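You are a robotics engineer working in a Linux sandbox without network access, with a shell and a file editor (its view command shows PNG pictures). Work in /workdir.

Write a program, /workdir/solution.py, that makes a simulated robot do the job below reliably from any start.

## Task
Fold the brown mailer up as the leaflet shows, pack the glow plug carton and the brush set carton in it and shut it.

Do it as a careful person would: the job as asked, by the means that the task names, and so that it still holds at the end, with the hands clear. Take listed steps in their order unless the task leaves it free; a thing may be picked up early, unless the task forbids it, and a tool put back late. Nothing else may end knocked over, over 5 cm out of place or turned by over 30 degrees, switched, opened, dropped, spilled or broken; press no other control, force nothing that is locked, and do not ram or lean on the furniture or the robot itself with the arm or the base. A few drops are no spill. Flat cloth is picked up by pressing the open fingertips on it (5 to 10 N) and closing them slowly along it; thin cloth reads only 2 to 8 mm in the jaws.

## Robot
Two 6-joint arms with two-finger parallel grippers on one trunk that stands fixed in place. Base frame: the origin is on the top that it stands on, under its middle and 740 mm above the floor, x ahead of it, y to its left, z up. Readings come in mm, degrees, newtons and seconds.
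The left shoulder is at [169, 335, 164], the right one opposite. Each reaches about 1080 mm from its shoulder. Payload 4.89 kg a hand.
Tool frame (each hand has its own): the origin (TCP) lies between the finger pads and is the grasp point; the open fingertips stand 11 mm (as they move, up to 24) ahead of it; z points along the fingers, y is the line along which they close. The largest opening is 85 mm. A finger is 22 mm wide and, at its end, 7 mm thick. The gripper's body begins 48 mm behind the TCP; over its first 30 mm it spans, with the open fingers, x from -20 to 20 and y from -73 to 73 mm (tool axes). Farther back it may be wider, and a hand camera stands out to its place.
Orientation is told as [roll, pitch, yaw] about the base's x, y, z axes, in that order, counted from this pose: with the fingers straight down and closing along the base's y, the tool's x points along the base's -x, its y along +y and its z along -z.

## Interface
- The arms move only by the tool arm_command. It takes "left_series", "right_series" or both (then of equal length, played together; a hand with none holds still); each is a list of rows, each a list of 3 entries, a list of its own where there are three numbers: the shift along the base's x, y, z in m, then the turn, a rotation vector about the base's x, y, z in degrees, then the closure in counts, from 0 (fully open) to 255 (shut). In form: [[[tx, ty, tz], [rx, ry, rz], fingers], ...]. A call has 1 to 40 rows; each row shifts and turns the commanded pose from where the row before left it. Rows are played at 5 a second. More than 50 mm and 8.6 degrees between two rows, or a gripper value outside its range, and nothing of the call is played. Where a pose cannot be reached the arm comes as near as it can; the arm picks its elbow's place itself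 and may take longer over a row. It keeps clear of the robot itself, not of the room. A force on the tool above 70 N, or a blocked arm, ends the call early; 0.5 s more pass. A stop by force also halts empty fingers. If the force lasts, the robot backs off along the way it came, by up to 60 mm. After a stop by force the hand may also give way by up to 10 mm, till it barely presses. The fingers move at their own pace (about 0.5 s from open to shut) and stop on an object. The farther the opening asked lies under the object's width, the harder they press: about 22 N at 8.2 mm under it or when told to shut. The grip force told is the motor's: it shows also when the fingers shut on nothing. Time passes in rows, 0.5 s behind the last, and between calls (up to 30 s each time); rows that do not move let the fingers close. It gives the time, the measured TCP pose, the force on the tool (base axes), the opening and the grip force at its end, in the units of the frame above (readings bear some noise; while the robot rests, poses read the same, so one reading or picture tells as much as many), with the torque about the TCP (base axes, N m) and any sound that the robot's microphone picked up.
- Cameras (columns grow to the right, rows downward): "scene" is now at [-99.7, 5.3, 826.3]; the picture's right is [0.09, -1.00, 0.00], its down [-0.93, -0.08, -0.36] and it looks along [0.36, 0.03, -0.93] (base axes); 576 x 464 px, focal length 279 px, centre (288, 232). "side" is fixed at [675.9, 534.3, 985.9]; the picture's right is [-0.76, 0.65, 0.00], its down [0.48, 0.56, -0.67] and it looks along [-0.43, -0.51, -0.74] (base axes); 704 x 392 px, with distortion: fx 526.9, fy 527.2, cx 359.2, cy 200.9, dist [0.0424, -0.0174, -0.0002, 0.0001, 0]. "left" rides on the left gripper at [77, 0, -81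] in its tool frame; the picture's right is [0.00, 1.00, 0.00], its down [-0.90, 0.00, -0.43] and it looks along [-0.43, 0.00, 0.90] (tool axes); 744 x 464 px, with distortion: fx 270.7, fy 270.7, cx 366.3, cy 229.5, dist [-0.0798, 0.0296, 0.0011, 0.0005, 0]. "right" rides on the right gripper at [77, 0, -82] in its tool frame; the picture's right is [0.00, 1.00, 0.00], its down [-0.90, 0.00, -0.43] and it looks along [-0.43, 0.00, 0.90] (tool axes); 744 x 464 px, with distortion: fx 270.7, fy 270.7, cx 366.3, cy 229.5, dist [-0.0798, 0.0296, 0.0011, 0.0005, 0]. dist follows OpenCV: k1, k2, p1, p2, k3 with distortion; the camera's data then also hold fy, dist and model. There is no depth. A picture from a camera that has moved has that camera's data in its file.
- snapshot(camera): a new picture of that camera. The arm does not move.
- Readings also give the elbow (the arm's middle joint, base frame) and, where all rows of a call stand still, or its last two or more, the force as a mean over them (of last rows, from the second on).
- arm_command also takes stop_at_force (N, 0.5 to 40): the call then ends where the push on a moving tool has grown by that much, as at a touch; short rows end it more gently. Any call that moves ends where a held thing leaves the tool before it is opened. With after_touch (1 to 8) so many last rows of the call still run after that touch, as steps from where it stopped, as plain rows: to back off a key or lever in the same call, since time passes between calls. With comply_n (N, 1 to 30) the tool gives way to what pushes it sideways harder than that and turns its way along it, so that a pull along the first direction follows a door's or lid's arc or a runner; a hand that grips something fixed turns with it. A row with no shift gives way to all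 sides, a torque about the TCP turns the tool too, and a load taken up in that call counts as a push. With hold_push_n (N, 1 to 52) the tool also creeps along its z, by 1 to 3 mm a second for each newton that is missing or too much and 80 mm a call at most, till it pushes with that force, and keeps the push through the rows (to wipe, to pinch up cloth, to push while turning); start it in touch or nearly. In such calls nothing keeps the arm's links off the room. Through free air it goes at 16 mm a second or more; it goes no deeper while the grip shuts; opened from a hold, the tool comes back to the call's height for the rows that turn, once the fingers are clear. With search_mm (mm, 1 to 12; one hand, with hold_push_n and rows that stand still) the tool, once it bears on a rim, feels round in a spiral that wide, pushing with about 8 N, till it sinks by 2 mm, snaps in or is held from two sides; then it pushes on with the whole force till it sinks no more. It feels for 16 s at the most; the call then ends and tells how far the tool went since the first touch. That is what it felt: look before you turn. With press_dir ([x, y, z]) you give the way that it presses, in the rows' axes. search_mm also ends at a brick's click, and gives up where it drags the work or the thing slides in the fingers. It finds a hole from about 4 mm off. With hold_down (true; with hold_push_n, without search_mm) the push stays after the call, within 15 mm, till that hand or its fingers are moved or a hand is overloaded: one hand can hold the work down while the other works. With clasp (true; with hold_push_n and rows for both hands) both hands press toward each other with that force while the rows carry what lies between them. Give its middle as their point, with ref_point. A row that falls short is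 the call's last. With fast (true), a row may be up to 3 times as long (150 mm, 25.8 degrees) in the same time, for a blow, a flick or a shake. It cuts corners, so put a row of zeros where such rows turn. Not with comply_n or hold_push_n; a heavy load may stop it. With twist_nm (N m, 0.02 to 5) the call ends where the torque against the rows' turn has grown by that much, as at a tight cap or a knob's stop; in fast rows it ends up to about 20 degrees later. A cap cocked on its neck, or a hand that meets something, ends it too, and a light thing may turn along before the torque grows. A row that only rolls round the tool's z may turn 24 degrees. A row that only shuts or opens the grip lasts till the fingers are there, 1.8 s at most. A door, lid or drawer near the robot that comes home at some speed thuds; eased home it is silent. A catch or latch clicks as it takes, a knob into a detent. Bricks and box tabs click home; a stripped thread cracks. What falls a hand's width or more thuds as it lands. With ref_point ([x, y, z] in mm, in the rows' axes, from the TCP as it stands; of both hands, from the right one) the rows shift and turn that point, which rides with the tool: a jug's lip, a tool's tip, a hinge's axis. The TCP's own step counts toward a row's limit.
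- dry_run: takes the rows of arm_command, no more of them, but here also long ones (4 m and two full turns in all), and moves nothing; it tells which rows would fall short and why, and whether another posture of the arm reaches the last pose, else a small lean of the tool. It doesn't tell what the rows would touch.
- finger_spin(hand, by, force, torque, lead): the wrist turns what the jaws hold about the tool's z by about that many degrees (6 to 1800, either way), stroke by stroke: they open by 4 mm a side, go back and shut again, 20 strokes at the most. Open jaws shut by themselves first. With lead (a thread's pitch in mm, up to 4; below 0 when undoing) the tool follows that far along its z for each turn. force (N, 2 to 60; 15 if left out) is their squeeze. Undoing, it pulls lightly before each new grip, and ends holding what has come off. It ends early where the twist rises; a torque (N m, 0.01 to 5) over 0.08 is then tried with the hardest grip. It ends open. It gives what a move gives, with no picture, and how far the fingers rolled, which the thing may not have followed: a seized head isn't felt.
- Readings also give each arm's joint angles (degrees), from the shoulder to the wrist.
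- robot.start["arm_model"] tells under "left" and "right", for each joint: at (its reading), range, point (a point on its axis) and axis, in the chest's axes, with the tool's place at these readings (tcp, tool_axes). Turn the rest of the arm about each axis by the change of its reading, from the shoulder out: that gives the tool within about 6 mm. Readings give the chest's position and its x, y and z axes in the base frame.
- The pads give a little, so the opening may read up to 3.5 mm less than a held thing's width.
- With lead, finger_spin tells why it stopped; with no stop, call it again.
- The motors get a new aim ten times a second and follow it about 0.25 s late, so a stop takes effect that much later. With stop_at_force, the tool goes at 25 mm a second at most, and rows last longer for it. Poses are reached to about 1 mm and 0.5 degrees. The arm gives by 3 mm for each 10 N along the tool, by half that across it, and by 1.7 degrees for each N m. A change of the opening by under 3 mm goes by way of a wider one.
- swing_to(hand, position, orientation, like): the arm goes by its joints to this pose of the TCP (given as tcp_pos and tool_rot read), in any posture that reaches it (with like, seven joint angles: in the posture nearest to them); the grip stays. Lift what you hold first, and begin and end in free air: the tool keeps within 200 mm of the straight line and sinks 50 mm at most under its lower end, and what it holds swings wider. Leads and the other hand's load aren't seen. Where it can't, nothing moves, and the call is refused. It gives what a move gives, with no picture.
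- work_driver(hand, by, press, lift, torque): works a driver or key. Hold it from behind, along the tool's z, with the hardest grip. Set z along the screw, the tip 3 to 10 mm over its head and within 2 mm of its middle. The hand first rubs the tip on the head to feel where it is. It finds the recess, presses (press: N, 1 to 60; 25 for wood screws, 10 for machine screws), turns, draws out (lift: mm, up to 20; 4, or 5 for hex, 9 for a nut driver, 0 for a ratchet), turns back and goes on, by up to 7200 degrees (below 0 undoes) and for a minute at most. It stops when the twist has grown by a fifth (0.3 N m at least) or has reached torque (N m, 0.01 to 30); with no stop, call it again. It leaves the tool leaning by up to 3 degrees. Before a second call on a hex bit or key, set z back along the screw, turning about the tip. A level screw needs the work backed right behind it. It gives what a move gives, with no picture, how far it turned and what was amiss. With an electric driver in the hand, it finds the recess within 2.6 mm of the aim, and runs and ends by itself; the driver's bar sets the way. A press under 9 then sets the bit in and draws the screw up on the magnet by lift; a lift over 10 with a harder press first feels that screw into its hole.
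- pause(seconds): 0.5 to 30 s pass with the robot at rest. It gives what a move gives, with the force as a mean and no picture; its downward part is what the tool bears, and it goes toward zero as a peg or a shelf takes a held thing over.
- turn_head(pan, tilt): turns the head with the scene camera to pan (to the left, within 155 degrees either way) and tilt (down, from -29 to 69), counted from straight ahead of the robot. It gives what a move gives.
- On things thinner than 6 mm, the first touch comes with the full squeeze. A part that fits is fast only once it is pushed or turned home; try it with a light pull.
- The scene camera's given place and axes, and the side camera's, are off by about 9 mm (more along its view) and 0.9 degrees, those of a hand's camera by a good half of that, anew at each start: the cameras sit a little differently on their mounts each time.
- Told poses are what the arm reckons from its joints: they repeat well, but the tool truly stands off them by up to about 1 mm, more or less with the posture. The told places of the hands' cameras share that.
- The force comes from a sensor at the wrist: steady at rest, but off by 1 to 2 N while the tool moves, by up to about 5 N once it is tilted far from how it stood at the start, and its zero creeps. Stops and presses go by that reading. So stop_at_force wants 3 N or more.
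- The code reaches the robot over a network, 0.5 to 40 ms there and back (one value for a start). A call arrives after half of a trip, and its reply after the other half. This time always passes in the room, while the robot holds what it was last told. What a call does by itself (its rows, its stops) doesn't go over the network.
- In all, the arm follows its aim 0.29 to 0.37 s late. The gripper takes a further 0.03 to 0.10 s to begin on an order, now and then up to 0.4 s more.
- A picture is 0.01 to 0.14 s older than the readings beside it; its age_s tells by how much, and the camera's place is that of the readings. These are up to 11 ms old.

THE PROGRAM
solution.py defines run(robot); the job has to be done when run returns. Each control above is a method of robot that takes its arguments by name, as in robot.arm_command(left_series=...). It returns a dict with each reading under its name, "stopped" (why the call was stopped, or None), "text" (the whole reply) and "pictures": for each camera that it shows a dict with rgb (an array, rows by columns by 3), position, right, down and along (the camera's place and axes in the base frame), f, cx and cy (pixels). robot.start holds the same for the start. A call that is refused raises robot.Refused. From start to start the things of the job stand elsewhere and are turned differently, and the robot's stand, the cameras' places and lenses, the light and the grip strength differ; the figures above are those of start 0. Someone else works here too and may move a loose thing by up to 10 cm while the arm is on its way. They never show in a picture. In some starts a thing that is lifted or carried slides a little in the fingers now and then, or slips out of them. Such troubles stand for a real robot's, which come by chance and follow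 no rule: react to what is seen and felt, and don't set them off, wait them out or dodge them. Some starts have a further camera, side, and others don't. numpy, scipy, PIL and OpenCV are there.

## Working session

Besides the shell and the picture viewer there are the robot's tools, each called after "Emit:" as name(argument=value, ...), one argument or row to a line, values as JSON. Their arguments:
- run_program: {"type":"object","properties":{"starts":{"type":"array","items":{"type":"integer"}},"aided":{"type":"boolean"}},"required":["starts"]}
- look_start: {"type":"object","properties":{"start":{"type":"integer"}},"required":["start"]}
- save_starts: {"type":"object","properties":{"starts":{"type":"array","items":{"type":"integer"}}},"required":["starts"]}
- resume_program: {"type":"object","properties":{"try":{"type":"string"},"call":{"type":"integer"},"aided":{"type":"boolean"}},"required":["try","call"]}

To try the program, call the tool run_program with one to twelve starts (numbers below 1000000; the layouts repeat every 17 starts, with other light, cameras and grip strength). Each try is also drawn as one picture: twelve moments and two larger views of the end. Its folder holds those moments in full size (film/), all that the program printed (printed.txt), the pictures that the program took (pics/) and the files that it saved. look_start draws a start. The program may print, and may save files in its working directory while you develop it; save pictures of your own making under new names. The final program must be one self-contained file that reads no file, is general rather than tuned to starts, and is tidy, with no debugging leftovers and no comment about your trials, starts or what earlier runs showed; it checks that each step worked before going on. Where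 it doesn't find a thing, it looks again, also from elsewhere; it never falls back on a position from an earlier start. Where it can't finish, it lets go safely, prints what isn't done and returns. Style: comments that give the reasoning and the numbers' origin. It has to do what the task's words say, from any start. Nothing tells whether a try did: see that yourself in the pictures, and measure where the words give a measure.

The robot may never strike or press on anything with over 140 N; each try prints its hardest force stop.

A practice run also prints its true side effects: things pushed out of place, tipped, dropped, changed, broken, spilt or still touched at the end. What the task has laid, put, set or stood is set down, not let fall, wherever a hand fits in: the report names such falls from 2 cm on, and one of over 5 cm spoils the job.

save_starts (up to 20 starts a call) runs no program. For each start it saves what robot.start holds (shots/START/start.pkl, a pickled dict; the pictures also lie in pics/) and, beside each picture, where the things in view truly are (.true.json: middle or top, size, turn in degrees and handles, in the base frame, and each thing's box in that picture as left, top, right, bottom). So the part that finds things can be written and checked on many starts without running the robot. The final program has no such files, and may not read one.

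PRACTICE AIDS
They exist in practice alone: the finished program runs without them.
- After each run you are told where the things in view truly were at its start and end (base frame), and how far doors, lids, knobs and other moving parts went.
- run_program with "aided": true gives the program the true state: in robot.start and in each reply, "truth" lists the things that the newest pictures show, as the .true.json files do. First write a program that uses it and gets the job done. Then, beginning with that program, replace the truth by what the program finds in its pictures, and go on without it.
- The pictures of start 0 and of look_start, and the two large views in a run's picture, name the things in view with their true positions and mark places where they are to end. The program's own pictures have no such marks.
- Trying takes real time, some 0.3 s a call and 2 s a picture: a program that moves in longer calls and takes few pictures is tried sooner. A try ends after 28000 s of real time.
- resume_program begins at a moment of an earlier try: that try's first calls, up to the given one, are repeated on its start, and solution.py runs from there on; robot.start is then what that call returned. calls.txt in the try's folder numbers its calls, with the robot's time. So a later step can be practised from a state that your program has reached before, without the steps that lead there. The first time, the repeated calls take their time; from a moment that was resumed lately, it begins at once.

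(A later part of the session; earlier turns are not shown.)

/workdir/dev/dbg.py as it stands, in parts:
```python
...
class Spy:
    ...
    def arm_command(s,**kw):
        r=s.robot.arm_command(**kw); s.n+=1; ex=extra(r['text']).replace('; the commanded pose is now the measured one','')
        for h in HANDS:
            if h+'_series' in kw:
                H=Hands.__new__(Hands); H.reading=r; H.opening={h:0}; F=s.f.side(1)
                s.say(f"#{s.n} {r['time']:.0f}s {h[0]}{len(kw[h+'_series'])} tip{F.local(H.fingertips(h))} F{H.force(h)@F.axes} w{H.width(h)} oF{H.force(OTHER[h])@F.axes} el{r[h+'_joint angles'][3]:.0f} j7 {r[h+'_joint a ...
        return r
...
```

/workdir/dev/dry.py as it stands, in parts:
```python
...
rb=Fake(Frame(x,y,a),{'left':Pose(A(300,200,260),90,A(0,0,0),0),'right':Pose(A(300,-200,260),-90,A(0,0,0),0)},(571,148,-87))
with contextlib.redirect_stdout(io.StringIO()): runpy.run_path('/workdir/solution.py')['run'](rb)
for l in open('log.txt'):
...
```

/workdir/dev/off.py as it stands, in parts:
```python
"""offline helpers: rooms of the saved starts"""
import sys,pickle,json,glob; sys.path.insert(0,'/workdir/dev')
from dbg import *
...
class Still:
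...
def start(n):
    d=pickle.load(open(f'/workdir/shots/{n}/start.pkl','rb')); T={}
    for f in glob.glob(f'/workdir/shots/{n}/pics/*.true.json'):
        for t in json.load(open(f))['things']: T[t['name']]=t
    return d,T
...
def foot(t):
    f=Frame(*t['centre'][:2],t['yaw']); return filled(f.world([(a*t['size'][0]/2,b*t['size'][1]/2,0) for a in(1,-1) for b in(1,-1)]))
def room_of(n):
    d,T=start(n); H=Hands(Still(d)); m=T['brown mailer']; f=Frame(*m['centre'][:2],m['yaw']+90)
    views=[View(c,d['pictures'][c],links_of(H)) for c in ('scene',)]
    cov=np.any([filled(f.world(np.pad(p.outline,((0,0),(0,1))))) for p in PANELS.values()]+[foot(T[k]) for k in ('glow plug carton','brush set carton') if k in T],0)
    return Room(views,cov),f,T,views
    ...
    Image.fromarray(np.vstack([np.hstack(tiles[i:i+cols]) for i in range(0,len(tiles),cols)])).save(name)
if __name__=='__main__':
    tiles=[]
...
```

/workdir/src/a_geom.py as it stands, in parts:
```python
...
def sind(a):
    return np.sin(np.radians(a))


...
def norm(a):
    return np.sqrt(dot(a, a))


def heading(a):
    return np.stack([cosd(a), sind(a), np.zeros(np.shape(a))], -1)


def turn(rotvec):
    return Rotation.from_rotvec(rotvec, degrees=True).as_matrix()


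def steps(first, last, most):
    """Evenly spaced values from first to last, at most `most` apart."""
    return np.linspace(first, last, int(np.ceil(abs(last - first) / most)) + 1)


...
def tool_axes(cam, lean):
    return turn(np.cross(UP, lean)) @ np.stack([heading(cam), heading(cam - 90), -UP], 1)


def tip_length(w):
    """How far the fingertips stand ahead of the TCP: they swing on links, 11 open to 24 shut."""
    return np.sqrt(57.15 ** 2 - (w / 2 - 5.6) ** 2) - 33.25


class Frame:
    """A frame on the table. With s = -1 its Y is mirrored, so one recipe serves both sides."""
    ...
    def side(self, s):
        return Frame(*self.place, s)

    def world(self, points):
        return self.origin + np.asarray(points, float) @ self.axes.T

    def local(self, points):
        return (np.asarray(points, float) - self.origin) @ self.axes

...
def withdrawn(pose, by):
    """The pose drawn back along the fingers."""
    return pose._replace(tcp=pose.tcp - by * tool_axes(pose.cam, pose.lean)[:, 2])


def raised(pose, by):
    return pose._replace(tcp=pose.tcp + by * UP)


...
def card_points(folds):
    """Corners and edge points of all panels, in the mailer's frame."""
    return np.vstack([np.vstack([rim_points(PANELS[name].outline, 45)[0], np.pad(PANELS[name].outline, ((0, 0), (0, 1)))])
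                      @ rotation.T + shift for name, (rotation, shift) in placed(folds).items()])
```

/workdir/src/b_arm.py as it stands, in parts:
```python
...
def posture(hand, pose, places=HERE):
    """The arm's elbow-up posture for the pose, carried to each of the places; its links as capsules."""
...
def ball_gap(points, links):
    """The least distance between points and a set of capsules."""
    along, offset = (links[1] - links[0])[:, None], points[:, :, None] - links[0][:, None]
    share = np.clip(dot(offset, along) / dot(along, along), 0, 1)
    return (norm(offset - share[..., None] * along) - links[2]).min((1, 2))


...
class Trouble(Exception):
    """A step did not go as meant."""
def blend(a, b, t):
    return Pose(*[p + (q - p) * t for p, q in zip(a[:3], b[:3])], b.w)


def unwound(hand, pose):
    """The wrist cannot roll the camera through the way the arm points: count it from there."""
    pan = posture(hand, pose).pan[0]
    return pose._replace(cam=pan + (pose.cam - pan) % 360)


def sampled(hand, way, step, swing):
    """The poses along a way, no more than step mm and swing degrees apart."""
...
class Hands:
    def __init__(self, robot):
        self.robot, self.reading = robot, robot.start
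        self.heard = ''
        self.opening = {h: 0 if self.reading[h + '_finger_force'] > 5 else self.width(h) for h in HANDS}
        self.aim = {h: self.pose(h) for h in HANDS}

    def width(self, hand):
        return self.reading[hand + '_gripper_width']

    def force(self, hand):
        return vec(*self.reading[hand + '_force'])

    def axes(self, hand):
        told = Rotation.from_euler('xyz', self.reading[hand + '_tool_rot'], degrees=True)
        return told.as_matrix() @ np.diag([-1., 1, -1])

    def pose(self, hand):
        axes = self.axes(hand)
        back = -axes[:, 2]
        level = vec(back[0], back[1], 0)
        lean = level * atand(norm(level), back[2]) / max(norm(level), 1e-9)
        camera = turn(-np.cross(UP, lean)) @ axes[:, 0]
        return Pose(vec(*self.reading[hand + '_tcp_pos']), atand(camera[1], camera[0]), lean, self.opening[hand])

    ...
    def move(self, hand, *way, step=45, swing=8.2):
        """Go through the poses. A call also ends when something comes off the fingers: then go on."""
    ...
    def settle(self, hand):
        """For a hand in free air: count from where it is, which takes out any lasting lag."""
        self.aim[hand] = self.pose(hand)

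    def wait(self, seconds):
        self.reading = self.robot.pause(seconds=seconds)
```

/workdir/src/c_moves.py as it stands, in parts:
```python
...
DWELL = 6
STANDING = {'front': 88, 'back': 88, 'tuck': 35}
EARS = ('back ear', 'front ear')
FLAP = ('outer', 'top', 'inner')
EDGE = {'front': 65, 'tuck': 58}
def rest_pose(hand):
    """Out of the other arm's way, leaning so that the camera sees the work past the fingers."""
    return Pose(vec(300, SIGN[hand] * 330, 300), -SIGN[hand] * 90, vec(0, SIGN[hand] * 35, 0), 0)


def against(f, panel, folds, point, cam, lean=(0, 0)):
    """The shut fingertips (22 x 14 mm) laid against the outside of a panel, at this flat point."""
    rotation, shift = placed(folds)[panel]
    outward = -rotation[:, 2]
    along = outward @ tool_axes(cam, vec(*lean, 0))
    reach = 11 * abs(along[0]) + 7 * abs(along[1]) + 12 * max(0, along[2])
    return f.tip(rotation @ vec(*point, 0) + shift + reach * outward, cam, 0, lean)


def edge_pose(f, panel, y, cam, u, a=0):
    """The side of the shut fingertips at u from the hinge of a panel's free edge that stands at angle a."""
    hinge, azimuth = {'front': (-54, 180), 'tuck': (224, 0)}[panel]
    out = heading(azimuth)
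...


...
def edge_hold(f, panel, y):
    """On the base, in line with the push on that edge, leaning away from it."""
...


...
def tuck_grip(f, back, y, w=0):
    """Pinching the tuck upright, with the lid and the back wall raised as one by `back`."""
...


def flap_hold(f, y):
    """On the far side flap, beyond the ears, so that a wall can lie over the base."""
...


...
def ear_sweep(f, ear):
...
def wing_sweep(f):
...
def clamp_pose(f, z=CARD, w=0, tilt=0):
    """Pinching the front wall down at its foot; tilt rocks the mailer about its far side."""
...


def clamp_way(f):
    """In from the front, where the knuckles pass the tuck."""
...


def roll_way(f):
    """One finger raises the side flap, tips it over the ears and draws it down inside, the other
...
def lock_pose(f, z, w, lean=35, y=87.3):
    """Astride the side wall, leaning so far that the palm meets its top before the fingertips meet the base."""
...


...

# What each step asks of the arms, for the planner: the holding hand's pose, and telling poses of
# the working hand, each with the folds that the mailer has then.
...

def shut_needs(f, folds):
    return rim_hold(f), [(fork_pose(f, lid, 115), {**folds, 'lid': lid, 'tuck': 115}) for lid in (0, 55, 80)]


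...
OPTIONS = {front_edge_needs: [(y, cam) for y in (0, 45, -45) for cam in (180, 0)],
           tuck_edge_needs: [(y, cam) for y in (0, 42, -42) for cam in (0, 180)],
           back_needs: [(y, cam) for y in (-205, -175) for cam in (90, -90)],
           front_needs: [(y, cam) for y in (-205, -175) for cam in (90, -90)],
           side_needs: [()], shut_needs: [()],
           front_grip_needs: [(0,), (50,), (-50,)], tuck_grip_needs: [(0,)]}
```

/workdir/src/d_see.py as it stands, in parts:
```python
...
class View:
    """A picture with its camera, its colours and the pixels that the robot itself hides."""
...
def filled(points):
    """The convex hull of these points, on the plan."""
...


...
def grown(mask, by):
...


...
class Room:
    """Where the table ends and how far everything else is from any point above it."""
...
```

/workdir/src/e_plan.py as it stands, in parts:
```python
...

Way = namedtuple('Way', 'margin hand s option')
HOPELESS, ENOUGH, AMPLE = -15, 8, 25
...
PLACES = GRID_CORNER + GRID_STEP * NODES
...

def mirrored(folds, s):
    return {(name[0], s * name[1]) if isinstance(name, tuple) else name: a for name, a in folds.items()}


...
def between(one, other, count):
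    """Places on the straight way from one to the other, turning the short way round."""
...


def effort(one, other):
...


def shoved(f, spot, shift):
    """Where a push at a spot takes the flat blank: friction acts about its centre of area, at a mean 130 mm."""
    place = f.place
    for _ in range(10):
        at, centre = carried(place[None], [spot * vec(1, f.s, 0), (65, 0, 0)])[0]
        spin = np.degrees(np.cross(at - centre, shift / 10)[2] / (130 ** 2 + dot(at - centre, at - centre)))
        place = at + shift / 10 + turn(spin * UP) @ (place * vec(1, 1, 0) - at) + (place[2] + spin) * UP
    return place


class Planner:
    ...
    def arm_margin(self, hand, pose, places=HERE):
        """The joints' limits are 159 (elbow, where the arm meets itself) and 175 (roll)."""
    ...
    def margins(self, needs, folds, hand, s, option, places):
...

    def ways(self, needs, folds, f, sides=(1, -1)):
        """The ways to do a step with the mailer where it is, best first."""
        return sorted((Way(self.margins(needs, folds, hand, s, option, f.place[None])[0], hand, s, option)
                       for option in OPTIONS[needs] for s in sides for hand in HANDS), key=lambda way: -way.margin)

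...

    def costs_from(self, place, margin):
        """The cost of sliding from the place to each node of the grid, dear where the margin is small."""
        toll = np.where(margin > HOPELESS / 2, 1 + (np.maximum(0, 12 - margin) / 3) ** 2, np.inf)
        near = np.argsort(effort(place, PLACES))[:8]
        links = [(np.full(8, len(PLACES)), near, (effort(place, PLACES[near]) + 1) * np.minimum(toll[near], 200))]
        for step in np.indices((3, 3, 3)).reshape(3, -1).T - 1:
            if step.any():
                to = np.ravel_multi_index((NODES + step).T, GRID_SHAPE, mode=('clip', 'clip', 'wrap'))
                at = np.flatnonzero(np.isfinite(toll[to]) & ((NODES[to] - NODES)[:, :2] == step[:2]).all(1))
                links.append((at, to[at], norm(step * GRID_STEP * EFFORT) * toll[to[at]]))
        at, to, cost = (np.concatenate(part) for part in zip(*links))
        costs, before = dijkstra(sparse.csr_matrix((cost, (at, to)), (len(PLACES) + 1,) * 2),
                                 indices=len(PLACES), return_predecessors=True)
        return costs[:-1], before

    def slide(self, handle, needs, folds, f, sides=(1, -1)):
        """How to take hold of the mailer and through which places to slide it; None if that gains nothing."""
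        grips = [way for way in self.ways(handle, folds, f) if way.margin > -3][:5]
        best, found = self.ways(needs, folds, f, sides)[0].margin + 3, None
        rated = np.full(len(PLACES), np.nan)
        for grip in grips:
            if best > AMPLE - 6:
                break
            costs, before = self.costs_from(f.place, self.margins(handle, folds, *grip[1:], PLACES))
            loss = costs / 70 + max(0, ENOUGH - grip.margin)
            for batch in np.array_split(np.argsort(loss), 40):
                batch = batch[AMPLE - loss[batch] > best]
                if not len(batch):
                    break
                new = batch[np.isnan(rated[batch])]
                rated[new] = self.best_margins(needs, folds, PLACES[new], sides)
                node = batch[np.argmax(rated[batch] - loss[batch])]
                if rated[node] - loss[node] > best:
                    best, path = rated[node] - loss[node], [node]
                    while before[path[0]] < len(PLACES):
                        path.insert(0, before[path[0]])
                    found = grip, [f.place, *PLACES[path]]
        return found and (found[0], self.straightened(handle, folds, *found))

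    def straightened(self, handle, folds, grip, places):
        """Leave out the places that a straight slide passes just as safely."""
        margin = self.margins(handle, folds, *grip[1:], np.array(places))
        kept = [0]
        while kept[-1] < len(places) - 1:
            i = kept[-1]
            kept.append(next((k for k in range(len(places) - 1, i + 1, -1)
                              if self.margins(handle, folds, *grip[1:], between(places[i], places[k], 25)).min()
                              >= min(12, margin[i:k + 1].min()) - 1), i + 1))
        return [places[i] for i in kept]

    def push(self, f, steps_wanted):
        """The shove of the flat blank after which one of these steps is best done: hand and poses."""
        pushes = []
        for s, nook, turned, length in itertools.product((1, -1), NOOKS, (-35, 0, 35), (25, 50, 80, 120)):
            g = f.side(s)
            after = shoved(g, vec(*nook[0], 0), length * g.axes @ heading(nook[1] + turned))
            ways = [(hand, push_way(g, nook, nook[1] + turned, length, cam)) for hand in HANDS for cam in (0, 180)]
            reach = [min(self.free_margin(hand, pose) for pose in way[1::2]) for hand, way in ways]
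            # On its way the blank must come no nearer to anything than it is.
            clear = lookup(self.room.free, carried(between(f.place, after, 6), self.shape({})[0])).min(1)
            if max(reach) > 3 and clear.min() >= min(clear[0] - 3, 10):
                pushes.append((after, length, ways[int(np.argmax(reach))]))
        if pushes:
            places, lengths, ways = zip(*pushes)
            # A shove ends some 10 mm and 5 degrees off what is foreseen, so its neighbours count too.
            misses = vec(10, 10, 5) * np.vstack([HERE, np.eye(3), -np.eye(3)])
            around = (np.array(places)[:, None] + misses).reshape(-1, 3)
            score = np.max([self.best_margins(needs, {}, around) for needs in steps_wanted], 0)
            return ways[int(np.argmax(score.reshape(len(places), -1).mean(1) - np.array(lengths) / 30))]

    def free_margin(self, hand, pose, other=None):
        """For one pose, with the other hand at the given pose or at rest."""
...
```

```bash
cd /workdir; python3 - <<'EOF'
p='src/e_plan.py'; s=open(p).read()
a=s.index('    def ways('); b=s.index('    def costs_from')
s=s[:a]+'''    def ways(self, step, f):
        """The ways to do a step with the mailer where it is, best first."""
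        return sorted((Way(self.margins(step.needs, step.folds, *way, f.place[None])[0], *way) for way in choices(step)),
                      key=lambda way: -way.margin)

    def best_margins(self, step, places):
        best = np.full(len(places), float(HOPELESS))
        for way in choices(step):
            lacking = best < AMPLE
            if lacking.any():
                best[lacking] = np.maximum(best[lacking], self.margins(step.needs, step.folds, *way, places[lacking]))
        return best

'''+s[b:]
a=s.index('    def slide('); b=s.index('    def straightened')
s=s[:a]+'''    def slide(self, handle, step, then, f):
        """How to take hold of the mailer and through which places to slide it for a step; None if
        that gains nothing. Places near the middle, and those that suit the next step too, come first."""
        best, found = self.ways(step, f)[0].margin - 22, None
        rated = np.full(len(PLACES), np.nan)
        for grip in [way for way in self.ways(Step(handle, step.folds), f) if way.margin > -3][:5]:
            if best > AMPLE - 10:
                break
            costs, before = self.costs_from(f.place, self.margins(handle, step.folds, *grip[1:], PLACES))
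            loss = costs / 100 + np.maximum(0, abs(PLACES[:, 1]) - 110) / 15 + max(0, ENOUGH - grip.margin)
            for batch in np.array_split(np.argsort(loss), 40):
                batch = batch[AMPLE - loss[batch] > best]
                if not len(batch):
                    break
                new = batch[np.isnan(rated[batch])]
                rated[new] = self.best_margins(step, PLACES[new])
                rated[new[rated[new] < 3]] = -np.inf
                if then:
                    new = new[rated[new] - loss[new] > best]
                    rated[new] -= np.maximum(0, 15 - self.best_margins(then, PLACES[new])) / 3
                node = batch[np.argmax(rated[batch] - loss[batch])]
                if rated[node] - loss[node] > best:
                    best, path = rated[node] - loss[node], [node]
                    while before[path[0]] < len(PLACES):
                        path.insert(0, before[path[0]])
                    found = grip, [f.place, *PLACES[path]]
        return found and (found[0], self.straightened(handle, step.folds, *found))

'''+s[b:]
s=s.replace("self.best_margins(needs, {}, around) for needs in steps_wanted","self.best_margins(step, around) for step in steps_wanted")
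s=s.replace('''Way = namedtuple(''','''Step = namedtuple('Step', 'needs folds sides hands', defaults=((1, -1), HANDS))
Way = namedtuple(''')
s=s.replace('''def mirrored(''','''def choices(step):
    return [(hand, s, option) for option in OPTIONS[step.needs] for s in step.sides for hand in step.hands]


def mirrored(''')
s+='''
    def grasp_margins(self, hand, idle, grasp, places):
        """For a carton at each of the places, with the other hand at the pose idle."""
        other = posture(OTHER[hand], idle, 0 * places).links
        margin = np.full(len(places), float(AMPLE))
        for pose in (grasp, raised(grasp, 90)):
            own, links = self.arm_margin(hand, pose, places)
            margin = np.min([margin, own, gap(links, other)], 0)
        return margin

    def grasps(self, carton, place, leans):
        """The ways to pick a carton up, best first: (margin, hand, the other hand's pose, option)."""
        found = []
        for hand, cam, lean in itertools.product(HANDS, (0, 180), leans):
            grasp = carton_grasp(Frame(0, 0, 0), carton, cam, lean)
            for i, idle in enumerate(idle_poses(OTHER[hand])):
                margin = self.grasp_margins(hand, idle, grasp, place[None])[0]
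                found.append((margin - abs(lean) / 5 - i / 2, hand, idle, (cam, lean)))
        return sorted(found, key=lambda grasp: -grasp[0])

    def parking(self, carton, place):
        """A grasp, and a free spot as far from the folding as both it and a later grasp can reach."""
        room = self.room
        free = (room.mat | (room.inside > 0) & ~grown(room.mat, 0) & room.covered) & (room.inside > 65) & (room.flat > 85)
        spots = PLAN[::4, ::4][free[::4, ::4]]
        spots = spots[(spots[:, 0] > 100) & (aloofness(spots) > 0) & (norm(abs(spots) - vec(60, 420, 0)) > 165)]
        spots = np.vstack([spots + (place[2] + turned) * UP for turned in (0, 45, -45, 90, -90)])
        best, found = 0, None
        for margin, hand, idle, option in self.grasps(carton, place, (0, 15, -15, 30, -30))[:14]:
            there = self.grasp_margins(hand, idle, carton_grasp(Frame(0, 0, 0), carton, *option), spots)
            least = np.minimum(np.minimum(there, margin), 15)
            score = np.where(least > 0, 30 + 3 * least + np.minimum(aloofness(spots), 100) / 2 - effort(place, spots) / 15
                             - abs(option[1]), 0)
            if len(spots) and score.max() > best:
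                best, found = score.max(), (hand, idle, option, spots[score.argmax()])
        return found

    def route(self, hand, start, goal, other, card, heights):
        """Up, across and down: the first way that keeps clear of the robot, the room and the card's points."""
        best, found = -np.inf, None
        for via, height in itertools.product((None, (330, 0), (400, SIGN[hand] * 280), (220, 0)), heights):
            over = [pose._replace(tcp=vec(*pose.tcp[:2], max(pose.tcp[2], height))) for pose in (start, goal)]
            if via:
                over.insert(1, blend(*(unwound(hand, pose) for pose in over), 0.5)._replace(tcp=vec(*via, height)))
            margin = AMPLE
            for pose in sampled(hand, [start, *over, goal], 45, 20)[1:-1]:
                margin = min(margin, self.free_margin(hand, pose, other))
                if len(card) and pose.tcp[2] > height - 1:
                    margin = min(margin, ball_gap(card[None], posture(hand, pose).links)[0])
            if margin > best + 2:
                best, found = margin, [*over, goal]
            if best >= 5:
                break
        return found
'''
s=s.replace("free = (room.mat | (room.inside > 0) & ~grown(room.mat, 0) & room.covered) & (room.inside > 65)","free = room.mat & (room.inside > 65)")
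s=s.replace('''def shoved(''','''def aloofness(spots):
    """How far outside the stretch of table on which the mailer is slid and turned."""
    return abs(spots[..., 1]) - 380


def shoved(''')
open(p,'w').write(s)

p='src/c_moves.py'; s=open(p).read()
s=s.replace('''def against(''','''def idle_poses(hand):
    """At rest, or swung outwards so that the other arm can reach in beside this one's foot."""
    s = SIGN[hand]
    return [rest_pose(hand)] + [Pose(vec(60, s * 420, 380) + 370 * heading(s * a), s * (a + 200), 0 * UP, 0) for a in (0, 55, 110)]


def against(''',1)
s=s.replace('''# What each step asks''','''Carton = namedtuple('Carton', 'name colour size')
CARTONS = (Carton('glow plug carton', 'yellow', vec(110, 52, 18)), Carton('brush set carton', 'blue', vec(78, 48, 19)))


def carton_grasp(f, carton, cam, lean, shut=False):
    """Across the carton's width, the fingertips 7 mm over the table; f has X along the carton."""
    open_ = f.tip((0, 0, 7 + 11 * sind(abs(lean))), cam, carton.size[1], (lean, 0))
    return open_._replace(w=0 if shut else carton.size[1] + 24)


def pack_pose(f, carton, cam, lean, z):
    """The grasp, for a carton whose underside is at z, lying along the box. The hand tips forward
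    a little so that its knuckles pass the lid."""
    held = carton_grasp(Frame(0, 0, 90), carton, cam, lean)
    axes = tool_axes(held.cam, held.lean)
    tips = held.tcp + tip_length(carton.size[1]) * axes[:, 2] + vec(-2, 0, z)
    return f.tip(tips, held.cam, carton.size[1], (-6, lean))._replace(w=0)


# What each step asks''')
s=s.replace('''def shut_needs(''','''def pack_needs(f, folds):
    return None, [(pack_pose(f, CARTONS[0], cam, 0, z), folds) for cam, z in ((0, 15), (0, 110))]


def shut_needs(''')
s=s.replace("side_needs: [()], shut_needs: [()],","side_needs: [()], pack_needs: [()], shut_needs: [()],")
open(p,'w').write(s)
EOF
cat > src/f_job.py <<'EOF'
# ---------------------------------------------------------------- the job

LID_RAISED = {'back': 42, 'tuck': 35}


class Job:
    def __init__(self, robot):
        self.robot, self.hands = robot, Hands(robot)
        self.frame, self.folds, self.planner, self.cartons = None, {}, None, {}

    # ------------------------------------------------------------ looking

    def view(self, camera):
        picture = self.robot.snapshot(camera=camera)['pictures'][camera]
        links = [posture(hand, self.hands.pose(hand)).links for hand in HANDS] + [MAST]
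        return View(camera, picture, [np.concatenate([part[i][0] if i < 2 else part[i] for part in links]) for i in range(3)])

    def look(self):
        self.robot.snapshot(camera='scene')
        self.frame = self.robot.f
        for name in ('front', 'back', 'tuck'):
            if name in self.folds and name in self.robot.folds:
                self.folds[name] = round(self.robot.folds[name])
        for carton in CARTONS:
            t = self.robot.truth.get(carton.name)
            if t:
                self.cartons[carton.name] = vec(*t['centre'][:2], t['yaw'])

    def footprint(self, carton):
        corners = [carton.size * vec(a, b, 0) / 2 for a in (1, -1) for b in (1, -1)]
        return filled(Frame(*self.cartons[carton.name]).world(corners))

    def arrange(self, without=None):
        self.planner.room.arrange([self.footprint(c) for c in CARTONS if c.name in self.cartons and c is not without])

    def survey(self):
        self.robot.turn_head(pan=0, tilt=69)
        views = [self.view('scene')]
        for hand in HANDS:
            here = self.hands.pose(hand)
            self.hands.move(hand, here._replace(tcp=vec(*here.tcp[:2], 380)))
        for hand in sorted(HANDS, key=lambda h: -SIGN[h] * self.hands.pose(h).tcp[1]):
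            self.hands.move(hand, raised(rest_pose(hand), 80), rest_pose(hand))
        views += [self.view(camera) for camera in ('scene', *HANDS)]
        self.look()
        blank = [filled(self.frame.world(np.pad(panel.outline, ((0, 0), (0, 1))))) for panel in PANELS.values()]
        self.planner = Planner(Room(views, np.any(blank + [self.footprint(c) for c in CARTONS], 0)))

    # ------------------------------------------------------------ getting about

    def travel(self, hand, pose, heights=(275, 350, 440)):
        hands = self.hands
        hands.settle(hand)
        points = self.frame.world(card_points(self.folds))
        hands.move(hand, *self.planner.route(hand, hands.pose(hand), pose, hands.pose(OTHER[hand]), points[points[:, 2] > 12], heights))
        if norm(hands.pose(hand).tcp - pose.tcp) > 6:
            raise Trouble(f'the {hand} arm cannot get where it should')

    def retire(self, hand, pose=None):
        pose = pose or rest_pose(hand)
        if norm(self.hands.pose(hand).tcp - pose.tcp) > 10:
            self.travel(hand, pose)

    def hold(self, hand, pose, force):
        """The arm gives by 1 mm for 3 N, so it goes on pressing while the other works."""
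        self.travel(hand, withdrawn(pose, 120))
        self.hands.move(hand, withdrawn(pose, 15), withdrawn(pose, 4), raised(pose, -force / 3))

    def let_go(self, hand):
        self.hands.move(hand, withdrawn(self.hands.pose(hand), 120))
        self.retire(hand)

    def prepare(self, step, then=None):
        """Slide the mailer to a fit place for the step, if need be. Returns the way to do it."""
        for _ in range(4):
            step = step._replace(folds=dict(self.folds))
            way = self.planner.ways(step, self.frame)[0]
            if way.margin >= ENOUGH:
                break
            handle = front_grip_needs if 'front' in self.folds else tuck_grip_needs
            slide = self.planner.slide(handle, step, then, self.frame)
            if not slide:
                break
            self.slide(handle, *slide)
            self.look()
        print(step.needs.__name__, way, self.frame.place)
        if way.margin < -3:
            raise Trouble('no place was found where the arms can do the next step')
        return way.hand, self.frame.side(way.s), way.option

    def slide(self, handle, grip, places):
        hands, hand = self.hands, grip.hand
        print('slide', grip, np.array(places).round().tolist())

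        def at(place, w):
            return handle(Frame(*place, grip.s), self.folds, *grip.option)[1][0][0]._replace(w=w)
        self.travel(hand, withdrawn(at(places[0], 38), 70))
        hands.move(hand, at(places[0], 38), step=25)
        hands.grip(hand, 0)
        path = [place for a, b in zip(places, places[1:]) for place in between(a, b, int(effort(a, b) / 22) + 2)[1:]]
        hands.move(hand, *[raised(at(place, 0), 1.5) for place in path], step=30)
        hands.move(hand, at(places[-1], 0))
        hands.grip(hand, 30)
        hands.move(hand, withdrawn(at(places[-1], 30), 70), step=25)
        self.frame = Frame(*places[-1])
        self.retire(hand)

    # ------------------------------------------------------------ the cartons

    def pick(self, carton, hand, idle, option):
        hands = self.hands
        self.retire(OTHER[hand], idle)
        grasp = carton_grasp(Frame(*self.cartons[carton.name]), carton, *option)
        self.travel(hand, raised(grasp, 90), (275, 200, 130, 350))
        hands.move(hand, raised(grasp, 25), grasp, step=30)
        hands.grip(hand, 0)
        if abs(hands.width(hand) - carton.size[1] + 1.5) > 5:
            raise Trouble(f'the {carton.name} is not in the fingers')

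    def park(self, carton):
        hands, place = self.hands, self.cartons[carton.name]
        if aloofness(place) > 30:
            return
        self.arrange(carton)
        plan = self.planner.parking(carton, place)
        print('park', carton.name, place, plan and (plan[0], plan[1].tcp, *plan[2:]))
        if plan:
            hand, idle, option, spot = plan
            self.pick(carton, hand, idle, option)
            down = carton_grasp(Frame(*spot), carton, *option, shut=True)
            self.travel(hand, raised(down, 8), (62, 130))
            hands.move(hand, raised(down, 0.5))
            hands.grip(hand, carton.size[1] + 24)
            hands.move(hand, raised(hands.pose(hand), 90))
            self.cartons[carton.name] = spot
            self.retire(hand)
            self.retire(OTHER[hand])
            self.look()

    def pack(self, carton, floor):
        hands = self.hands
        self.arrange(carton)
        _, hand, idle, option = self.planner.grasps(carton, self.cartons[carton.name], (0, 15, -15))[0]
        self.arrange()
        _, f, _ = self.prepare(Step(pack_needs, None, hands=(hand,)), Step(shut_needs, self.folds))
        self.arrange(carton)
        self.pick(carton, hand, idle, option)
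        del self.cartons[carton.name]
        cam = 0 if f.s == 1 else 180
        f = f.side(1)
        self.travel(hand, raised(pack_pose(f, carton, cam, option[1] * (1 if cam == option[0] else -1), floor), 0)._replace(
            tcp=pack_pose(Frame(*f.world((-60, 0, 0))[:2], f.angle), carton, cam, option[1], 100).tcp), (150, 275))

    # ------------------------------------------------------------ the walls

    def lift_edge(self, hand, f, panel, y, cam, top=80):
        """Press a fingertip's side against the card's edge and take it up by friction."""
        hands, length = self.hands, EDGE[panel]

        def at(u, a=0):
            return edge_pose(f, panel, y, cam, u, a)
        outward = at(1).tcp - at(0).tcp
        self.travel(hand, raised(at(length + 8), 100))
        hands.move(hand, raised(at(length + 8), 12))
        free = hands.force(hand)
        hands.move(hand, at(length + 8), step=6)
        if (hands.force(hand) - free)[2] > 7:
            raise Trouble(f'the fingers came down on the {panel} instead of beside it')
        u = length - 3.5
        for _ in range(6):
            hands.move(hand, at(u), step=5)
            push = (hands.force(hand) - free) @ outward
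            if push > 11:
                break
            u -= min((13.5 - push) / 2.8, 3)
        else:
            raise Trouble(f'the edge of the {panel} was not felt')
        u += (push - 14) / 2.8
        hands.move(hand, *[at(u - 1.5 * a / top, 0.96 * a) for a in (3, 7, 12, 18, *steps(25, top, 7.5))])
        if norm(hands.force(hand) - free) < 1.5:
            raise Trouble(f'the {panel} slipped off the fingers')
        hands.wait(2)
        hands.move(hand, at(u + 12, top), at(u + 30, top))

    def raise_front(self, then):
        hand, f, (y, cam) = self.prepare(Step(front_edge_needs, None), then)
        self.hold(OTHER[hand], edge_hold(f, 'front', y), 24)
        self.lift_edge(hand, f, 'front', y, cam)
        self.folds['front'] = 45
        self.retire(hand)
        self.let_go(OTHER[hand])
        self.look()

    def raise_lid(self, then):
        """The tuck, stood up and pinched, is the handle: lid and back wall rise as one."""
        hands = self.hands
        hand, f, (y, cam) = self.prepare(Step(tuck_edge_needs, None), then)
        self.hold(OTHER[hand], edge_hold(f, 'tuck', y), 24)
        self.lift_edge(hand, f, 'tuck', y, cam)
        closing = [f.tip((220 + w / 2, y, 16), 90, w) for w in (62, 48, 34, 20, 8)]
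        self.travel(hand, raised(closing[0], 70), (110, 200))
        self.look()
        hands.move(hand, *closing, tuck_grip(f, 0, y), step=20)
        hands.move(hand, *[tuck_grip(f, a, y) for a in steps(0, 75, 7.5)])
        hands.wait(3)
        self.look()
        hands.move(hand, *[tuck_grip(f, a, y) for a in steps(68, 44, 8)])
        hands.move(hand, tuck_grip(f, 44, y, 30), raised(tuck_grip(f, 44, y, 30), 70), step=25)
        self.folds.update(LID_RAISED)
        self.retire(hand)
        self.let_go(OTHER[hand])
        self.look()

    def sweep(self, hand, there, back):
        self.travel(hand, there[0])
        self.hands.move(hand, there[1])
        self.hands.move(hand, *there[2:], step=25)
        self.hands.wait(DWELL)
        self.robot.snapshot(camera='scene')
        self.hands.move(hand, *back, step=30)

    def square_wall(self, wall, then):
        hand, f, (y, cam) = self.prepare(Step({'back': back_needs, 'front': front_needs}[wall], None), then)
        self.hold(OTHER[hand], flap_hold(f, y), 20)
        self.sweep(hand, *{'back': back_sweep, 'front': front_sweep}[wall](f, cam))
        self.folds[wall] = 88
        self.retire(hand)
        self.let_go(OTHER[hand])
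        self.look()

    def stand_walls(self):
        hands = self.hands
        edges = [Step(needs, {}) for needs in (tuck_edge_needs, front_edge_needs)]
        for _ in range(5):
            tuck, front = (self.planner.ways(step, self.frame)[0].margin for step in edges)
            push = max(tuck, front) < ENOUGH and self.planner.push(self.frame, edges)
            if not push:
                break
            hand, way = push
            print('push', hand, self.frame.local(way[2].tcp), way[3].tcp - way[2].tcp, shoved(self.frame, self.frame.local(way[2].tcp), way[3].tcp - way[2].tcp))
            self.travel(hand, way[0])
            hands.move(hand, *way[1:], raised(way[-1], 40), step=12)
            self.retire(hand)
            self.look()
        half = {'front': 45, **LID_RAISED}
        if tuck >= min(front, ENOUGH):
            self.raise_lid(None)
            self.raise_front(Step(back_needs, half))
        else:
            self.raise_front(None)
            self.raise_lid(Step(back_needs, half))
        self.square_wall('back', Step(front_needs, {**half, 'back': 88}))
        self.square_wall('front', Step(side_needs, STANDING))

    # ------------------------------------------------------------ the sides

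    def close_side(self, sides):
        hands = self.hands
        hand, f, _ = self.prepare(Step(side_needs, None, sides))
        holder, way = OTHER[hand], clamp_way(f)
        self.travel(holder, way[0])
        hands.move(holder, *way[1:], step=25)
        hands.grip(holder, 0)
        hands.move(holder, clamp_pose(f, 8), clamp_pose(f, -2), step=4)
        for ear in EARS:
            self.sweep(hand, *ear_sweep(f, ear))
            self.folds[ear, f.s] = 90
        self.roll(hand, f)
        self.folds.update({(name, f.s): 90 for name in FLAP})
        self.sweep(hand, *wing_sweep(f))
        self.folds['wing', f.s] = 90
        self.retire(hand)
        hands.move(holder, clamp_pose(f, 8), *way[::-1], step=25)
        self.retire(holder)
        self.look()
        return f.s

    def roll(self, hand, f):
        hands, holder = self.hands, OTHER[hand]
        enter, rise, tip, home = roll_way(f)
        hands.move(holder, clamp_pose(f, 8), clamp_pose(f, 8, 0, 8), step=4, swing=2)
        self.robot.snapshot(camera='scene')
        self.travel(hand, enter[0])
        hands.move(hand, *enter[1:], step=20)
        hands.move(holder, clamp_pose(f, 8), clamp_pose(f, -4), step=4, swing=2)
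        hands.move(hand, *rise, step=20)
        hands.move(hand, *tip, step=10)
        self.robot.snapshot(camera='scene')
        hands.heard = ''
        hands.move(hand, *home[:3], step=10, swing=5)
        hands.move(hand, *home[3:], step=1.5)
        self.robot.snapshot(camera='scene')
        for z, step in ((12, 4), (6, 2), (1, 2)):
            hands.move(hand, lock_pose(f, z, 0), step=step)
        print('clicks', hands.heard.count('click'))
        hands.move(hand, lock_pose(f, 16, 0), lock_pose(f, 16, 30), lock_pose(f, 45, 30, 15), lock_pose(f, 100, 30, 6))
        if hands.heard.count('click') < 2:
            self.robot.snapshot(camera='scene')
            raise Trouble('no click')
EOF
cat > solution.py <<'EOF'
import sys; sys.path.insert(0,'/workdir/dev')
from dbg import *
def run(robot):
    robot=Spy(robot); j=Job(robot)
    try:
        j.survey()
        for c in CARTONS: j.park(c)
        j.arrange()
        j.stand_walls()
        s=j.close_side((1,-1)); j.close_side((-s,))
    except Trouble as e: print('TROUBLE',e)
EOF
cat > dev/fake.py <<'EOF'
"""runs solution.py against a kinematic stand-in, to catch slips of the pen"""
import sys; sys.path.insert(0,'/workdir/dev')
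from off import *
import dbg,os
class Fake:
    class Refused(Exception): pass
    def __init__(s,n):
        d,T=start(n); s.d=d; s.T=T; H=Hands(Still(d)); s.p={h:[H.pose(h).tcp,H.axes(h),85] for h in HANDS}; s.t=0; s.start=s.read(); s.first=True
    def read(s):
        r=dict(stopped=None,text='click click',time=s.t,pictures=s.d['pictures'],truth=list(s.T.values()) if s.t==0 else [])
        for h,(p,R,w) in s.p.items(): r.update({h+'_tcp_pos':p.copy(),h+'_tool_rot':Rotation.from_matrix(R@np.diag([-1.,1,-1])).as_euler('xyz',degrees=True),h+'_force':[0,0,0],h+'_gripper_width':w,h+'_finger_force':0,h+'_joint angles':[0]*7})
        return r
    def snapshot(s,camera): return s.read()
    def pause(s,seconds): s.t+=seconds; return s.read()
    def turn_head(s,**k): return s.read()
    def arm_command(s,left_series=None,right_series=None,**kw):
        for h,rows in (('left',left_series),('right',right_series)):
            for d,rv,c in rows or []:
                assert norm(vec(*d))<=.05 and norm(vec(*rv))<=8.6,(d,rv)
                P=s.p[h]; P[0]=P[0]+1000*np.array(d); P[1]=turn(rv)@P[1]; P[2]=85.2*(1-c/255); s.t+=.2
        s.t+=.5; return s.read()
if __name__=='__main__':
    os.chdir('/tmp'); Spy.say=lambda *a: None
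    def look(j):
        j.frame=j.frame or j.robot.f
        if not j.cartons:
            for c in CARTONS: t=j.robot.truth[c.name]; j.cartons[c.name]=vec(*t['centre'][:2],t['yaw'])
    Job.look=look; Job.lift_edge=lambda j,h,f,p,y,cam: j.travel(h,raised(edge_pose(f,p,y,cam,70),100))
    Hands.width=lambda s,h: 49
    ns={}; exec(open('/workdir/solution.py').read(),ns)
    for n in map(int,sys.argv[1:]): r=Fake(n); t=time.time(); print('==',n); ns['run'](r); print('sim',round(r.t),'real',round(time.time()-t))
EOF
python3 dev/fake.py 12 4
```

```text
== 12
park glow plug carton [ 295.  311. -126.] ('right', array([430., 420., 380.]), (0, 15), array([ 400.,  470., -126.]))
park brush set carton [  22. -226.  -38.] ('left', array([ 272.2, -723.1,  380. ]), (0, 0), array([ 340., -410.,  -38.]))
tuck_edge_needs Way(margin=np.float64(17.12277603149414), hand='right', s=1, option=(0, 180)) [168.  50. -11.]
front_edge_needs Way(margin=np.float64(17.36110905941743), hand='left', s=1, option=(45, 180)) [168.  50. -11.]
slide Way(margin=np.float64(9.665605811552538), hand='left', s=1, option=(0,)) [[168.0, 50.0, -11.0], [234.0, 72.0, 0.0]]
back_needs Way(margin=np.float64(25.0), hand='left', s=1, option=(-205, 90)) [234.  72.   0.]
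front_needs Way(margin=np.float64(24.82163831765064), hand='left', s=1, option=(-205, 90)) [234.  72.   0.]
slide Way(margin=np.float64(25.0), hand='left', s=1, option=(0,)) [[234.0, 72.0, 0.0], [252.0, 108.0, 30.0]]
side_needs Way(margin=np.float64(25.0), hand='right', s=-1, option=()) [252. 108.  30.]
clicks 10
slide Way(margin=np.float64(25.0), hand='left', s=1, option=(0,)) [[252.0, 108.0, 30.0], [252.0, -18.0, -40.0]]
side_needs Way(margin=np.float64(25.0), hand='left', s=1, option=()) [252. -18. -40.]
clicks 10
sim 451 real 13
== 4
park glow plug carton [  21. -252.  -81.] ('left', array([ -66.5, -767.7,  380. ]), (180, -15), array([ 340., -490.,  -81.]))
park brush set carton [ 99. 272. 163.] ('right', array([-66.5, 767.7, 380. ]), (0, -15), array([300., 470., 118.]))
front_edge_needs Way(margin=np.float64(25.0), hand='left', s=1, option=(0, 180)) [242.  14. 204.]
slide Way(margin=np.float64(25.0), hand='left', s=1, option=(0,)) [[242.0, 14.0, 204.0], [252.0, 108.0, 170.0]]
tuck_edge_needs Way(margin=np.float64(25.0), hand='left', s=-1, option=(-42, 0)) [252. 108. 170.]
back_needs Way(margin=np.float64(15.652807768713707), hand='left', s=-1, option=(-205, 90)) [252. 108. 170.]
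front_needs Way(margin=np.float64(25.0), hand='left', s=-1, option=(-205, 90)) [252. 108. 170.]
slide Way(margin=np.float64(25.0), hand='left', s=1, option=(0,)) [[252.0, 108.0, 170.0], [252.0, 72.0, 120.0]]
side_needs Way(margin=np.float64(25.0), hand='left', s=-1, option=()) [252.  72. 120.]
clicks 10
slide Way(margin=np.float64(25.0), hand='left', s=1, option=(0,)) [[252.0, 72.0, 120.0], [288.0, -72.0, -30.0]]
side_needs Way(margin=np.float64(25.0), hand='left', s=1, option=()) [288. -72. -30.]
clicks 10
sim 428 real 12
```

```bash
cd /workdir; ls; ls src dev; wc -l src/*.py; cat solution.py; cat dev/dbg.py
```

```text
dev
pics
runs
shots
solution.py
src
start0
dev:
__pycache__
chain.py
clr.py
colours.py
dbg.py
dry.py
fake.py
feas.py
geo.py
last.sh
lib.py
lib_old.py
m.py
maps.py
off.py
plan.py
plan_view.py
search.py
vis.py

src:
a_geom.py
b_arm.py
c_moves.py
d_see.py
e_plan.py
f_job.py
  176 src/a_geom.py
  168 src/b_arm.py
  238 src/c_moves.py
  116 src/d_see.py
  256 src/e_plan.py
  299 src/f_job.py
 1253 total
import sys; sys.path.insert(0,'/workdir/dev')
from dbg import *
def run(robot):
    robot=Spy(robot); j=Job(robot)
    try:
        j.survey()
        for c in CARTONS: j.park(c)
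        j.arrange()
        j.stand_walls()
        s=j.close_side((1,-1)); j.close_side((-s,))
    except Trouble as e: print('TROUBLE',e)
"""development harness: loads src/*.py into one namespace and adds logging / truth"""
import glob,re,time
for _f in sorted(glob.glob('/workdir/src/*.py')): exec(compile(open(_f).read(),_f,'exec'))
np.set_printoptions(precision=1,suppress=True,linewidth=200)
TN={'front wall':'front','back wall':'back','lid':'lid','tuck flap':'tuck'}
for _n,_s in (('left',1),('right',-1)):
    for _a,_b in (('front ear','front ear'),('back ear','back ear'),('lid wing','wing'),('outer wall','outer'),('wall top','top'),('inner wall','inner')): TN[_n+' '+_a]=(_b,_s)
def short(n): return n if isinstance(n,str) else ''.join(w[0] for w in n[0].split())+'+-'[n[1]<0]
def extra(text): return ' | '.join(l for l in text.split('\n') if not l.startswith(('time','left_','right_','chest','head pan','left joint','right joint','truth','stops so')))[:170]
class Spy:
    def __init__(s,robot):
        s.robot=robot; s.start=robot.start; s.Refused=robot.Refused; s.n=0; s.log=open('log.txt','w'); s.truth={}; s.f=Frame(0,0,0); s.folds={}; s.take(robot.start); s.show=False; s.hands=None
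    def take(s,r):
        s.new={}
        for t in r.get('truth',[]) or []:
            n=t['name'].replace('brown mailer ',''); s.truth[n]=t
            if n in TN: s.folds[TN[n]]=s.new[TN[n]]=t['now']
            if n=='brown mailer': s.f=Frame(*t['centre'][:2],t['yaw']+90); s.new['pose']=t
    def say(s,line,show=False):
        print(line,file=s.log,flush=True)
        if show or s.show: print(line)
    def arm_command(s,**kw):
        r=s.robot.arm_command(**kw); s.n+=1; ex=extra(r['text']).replace('; the commanded pose is now the measured one','')
        for h in HANDS:
            if h+'_series' in kw:
                H=Hands.__new__(Hands); H.reading=r; H.opening={h:0}; F=s.f.side(1)
                s.say(f"#{s.n} {r['time']:.0f}s {h[0]}{len(kw[h+'_series'])} tip{F.local(H.fingertips(h))} F{H.force(h)@F.axes} w{H.width(h)} oF{H.force(OTHER[h])@F.axes} el{r[h+'_joint angles'][3]:.0f} j7 {r[h+'_joint angles'][6]:.0f} {ex}",bool(ex) and 'left the tool' not in ex and 'as much as was asked' not in ex)
        return r
    def snapshot(s,camera):
        r=s.robot.snapshot(camera=camera); s.n+=1; s.take(r); t=s.new.pop('pose',None)
        s.say(f"#{s.n} {camera} "+' '.join(f'{short(k)}={v:.0f}' for k,v in s.new.items() if abs(v)>1.5)+(f" at{t['centre']} {t['yaw']+90:.0f} tilt{t['tilt']}" if t else ''),s.loud)
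        return r
    loud=True
    def __getattr__(s,name):
        def call(**kw):
            r=getattr(s.robot,name)(**kw); s.n+=name!='dry_run'; s.say(f'#{s.n} {name} {kw}'); return r
        return call
```

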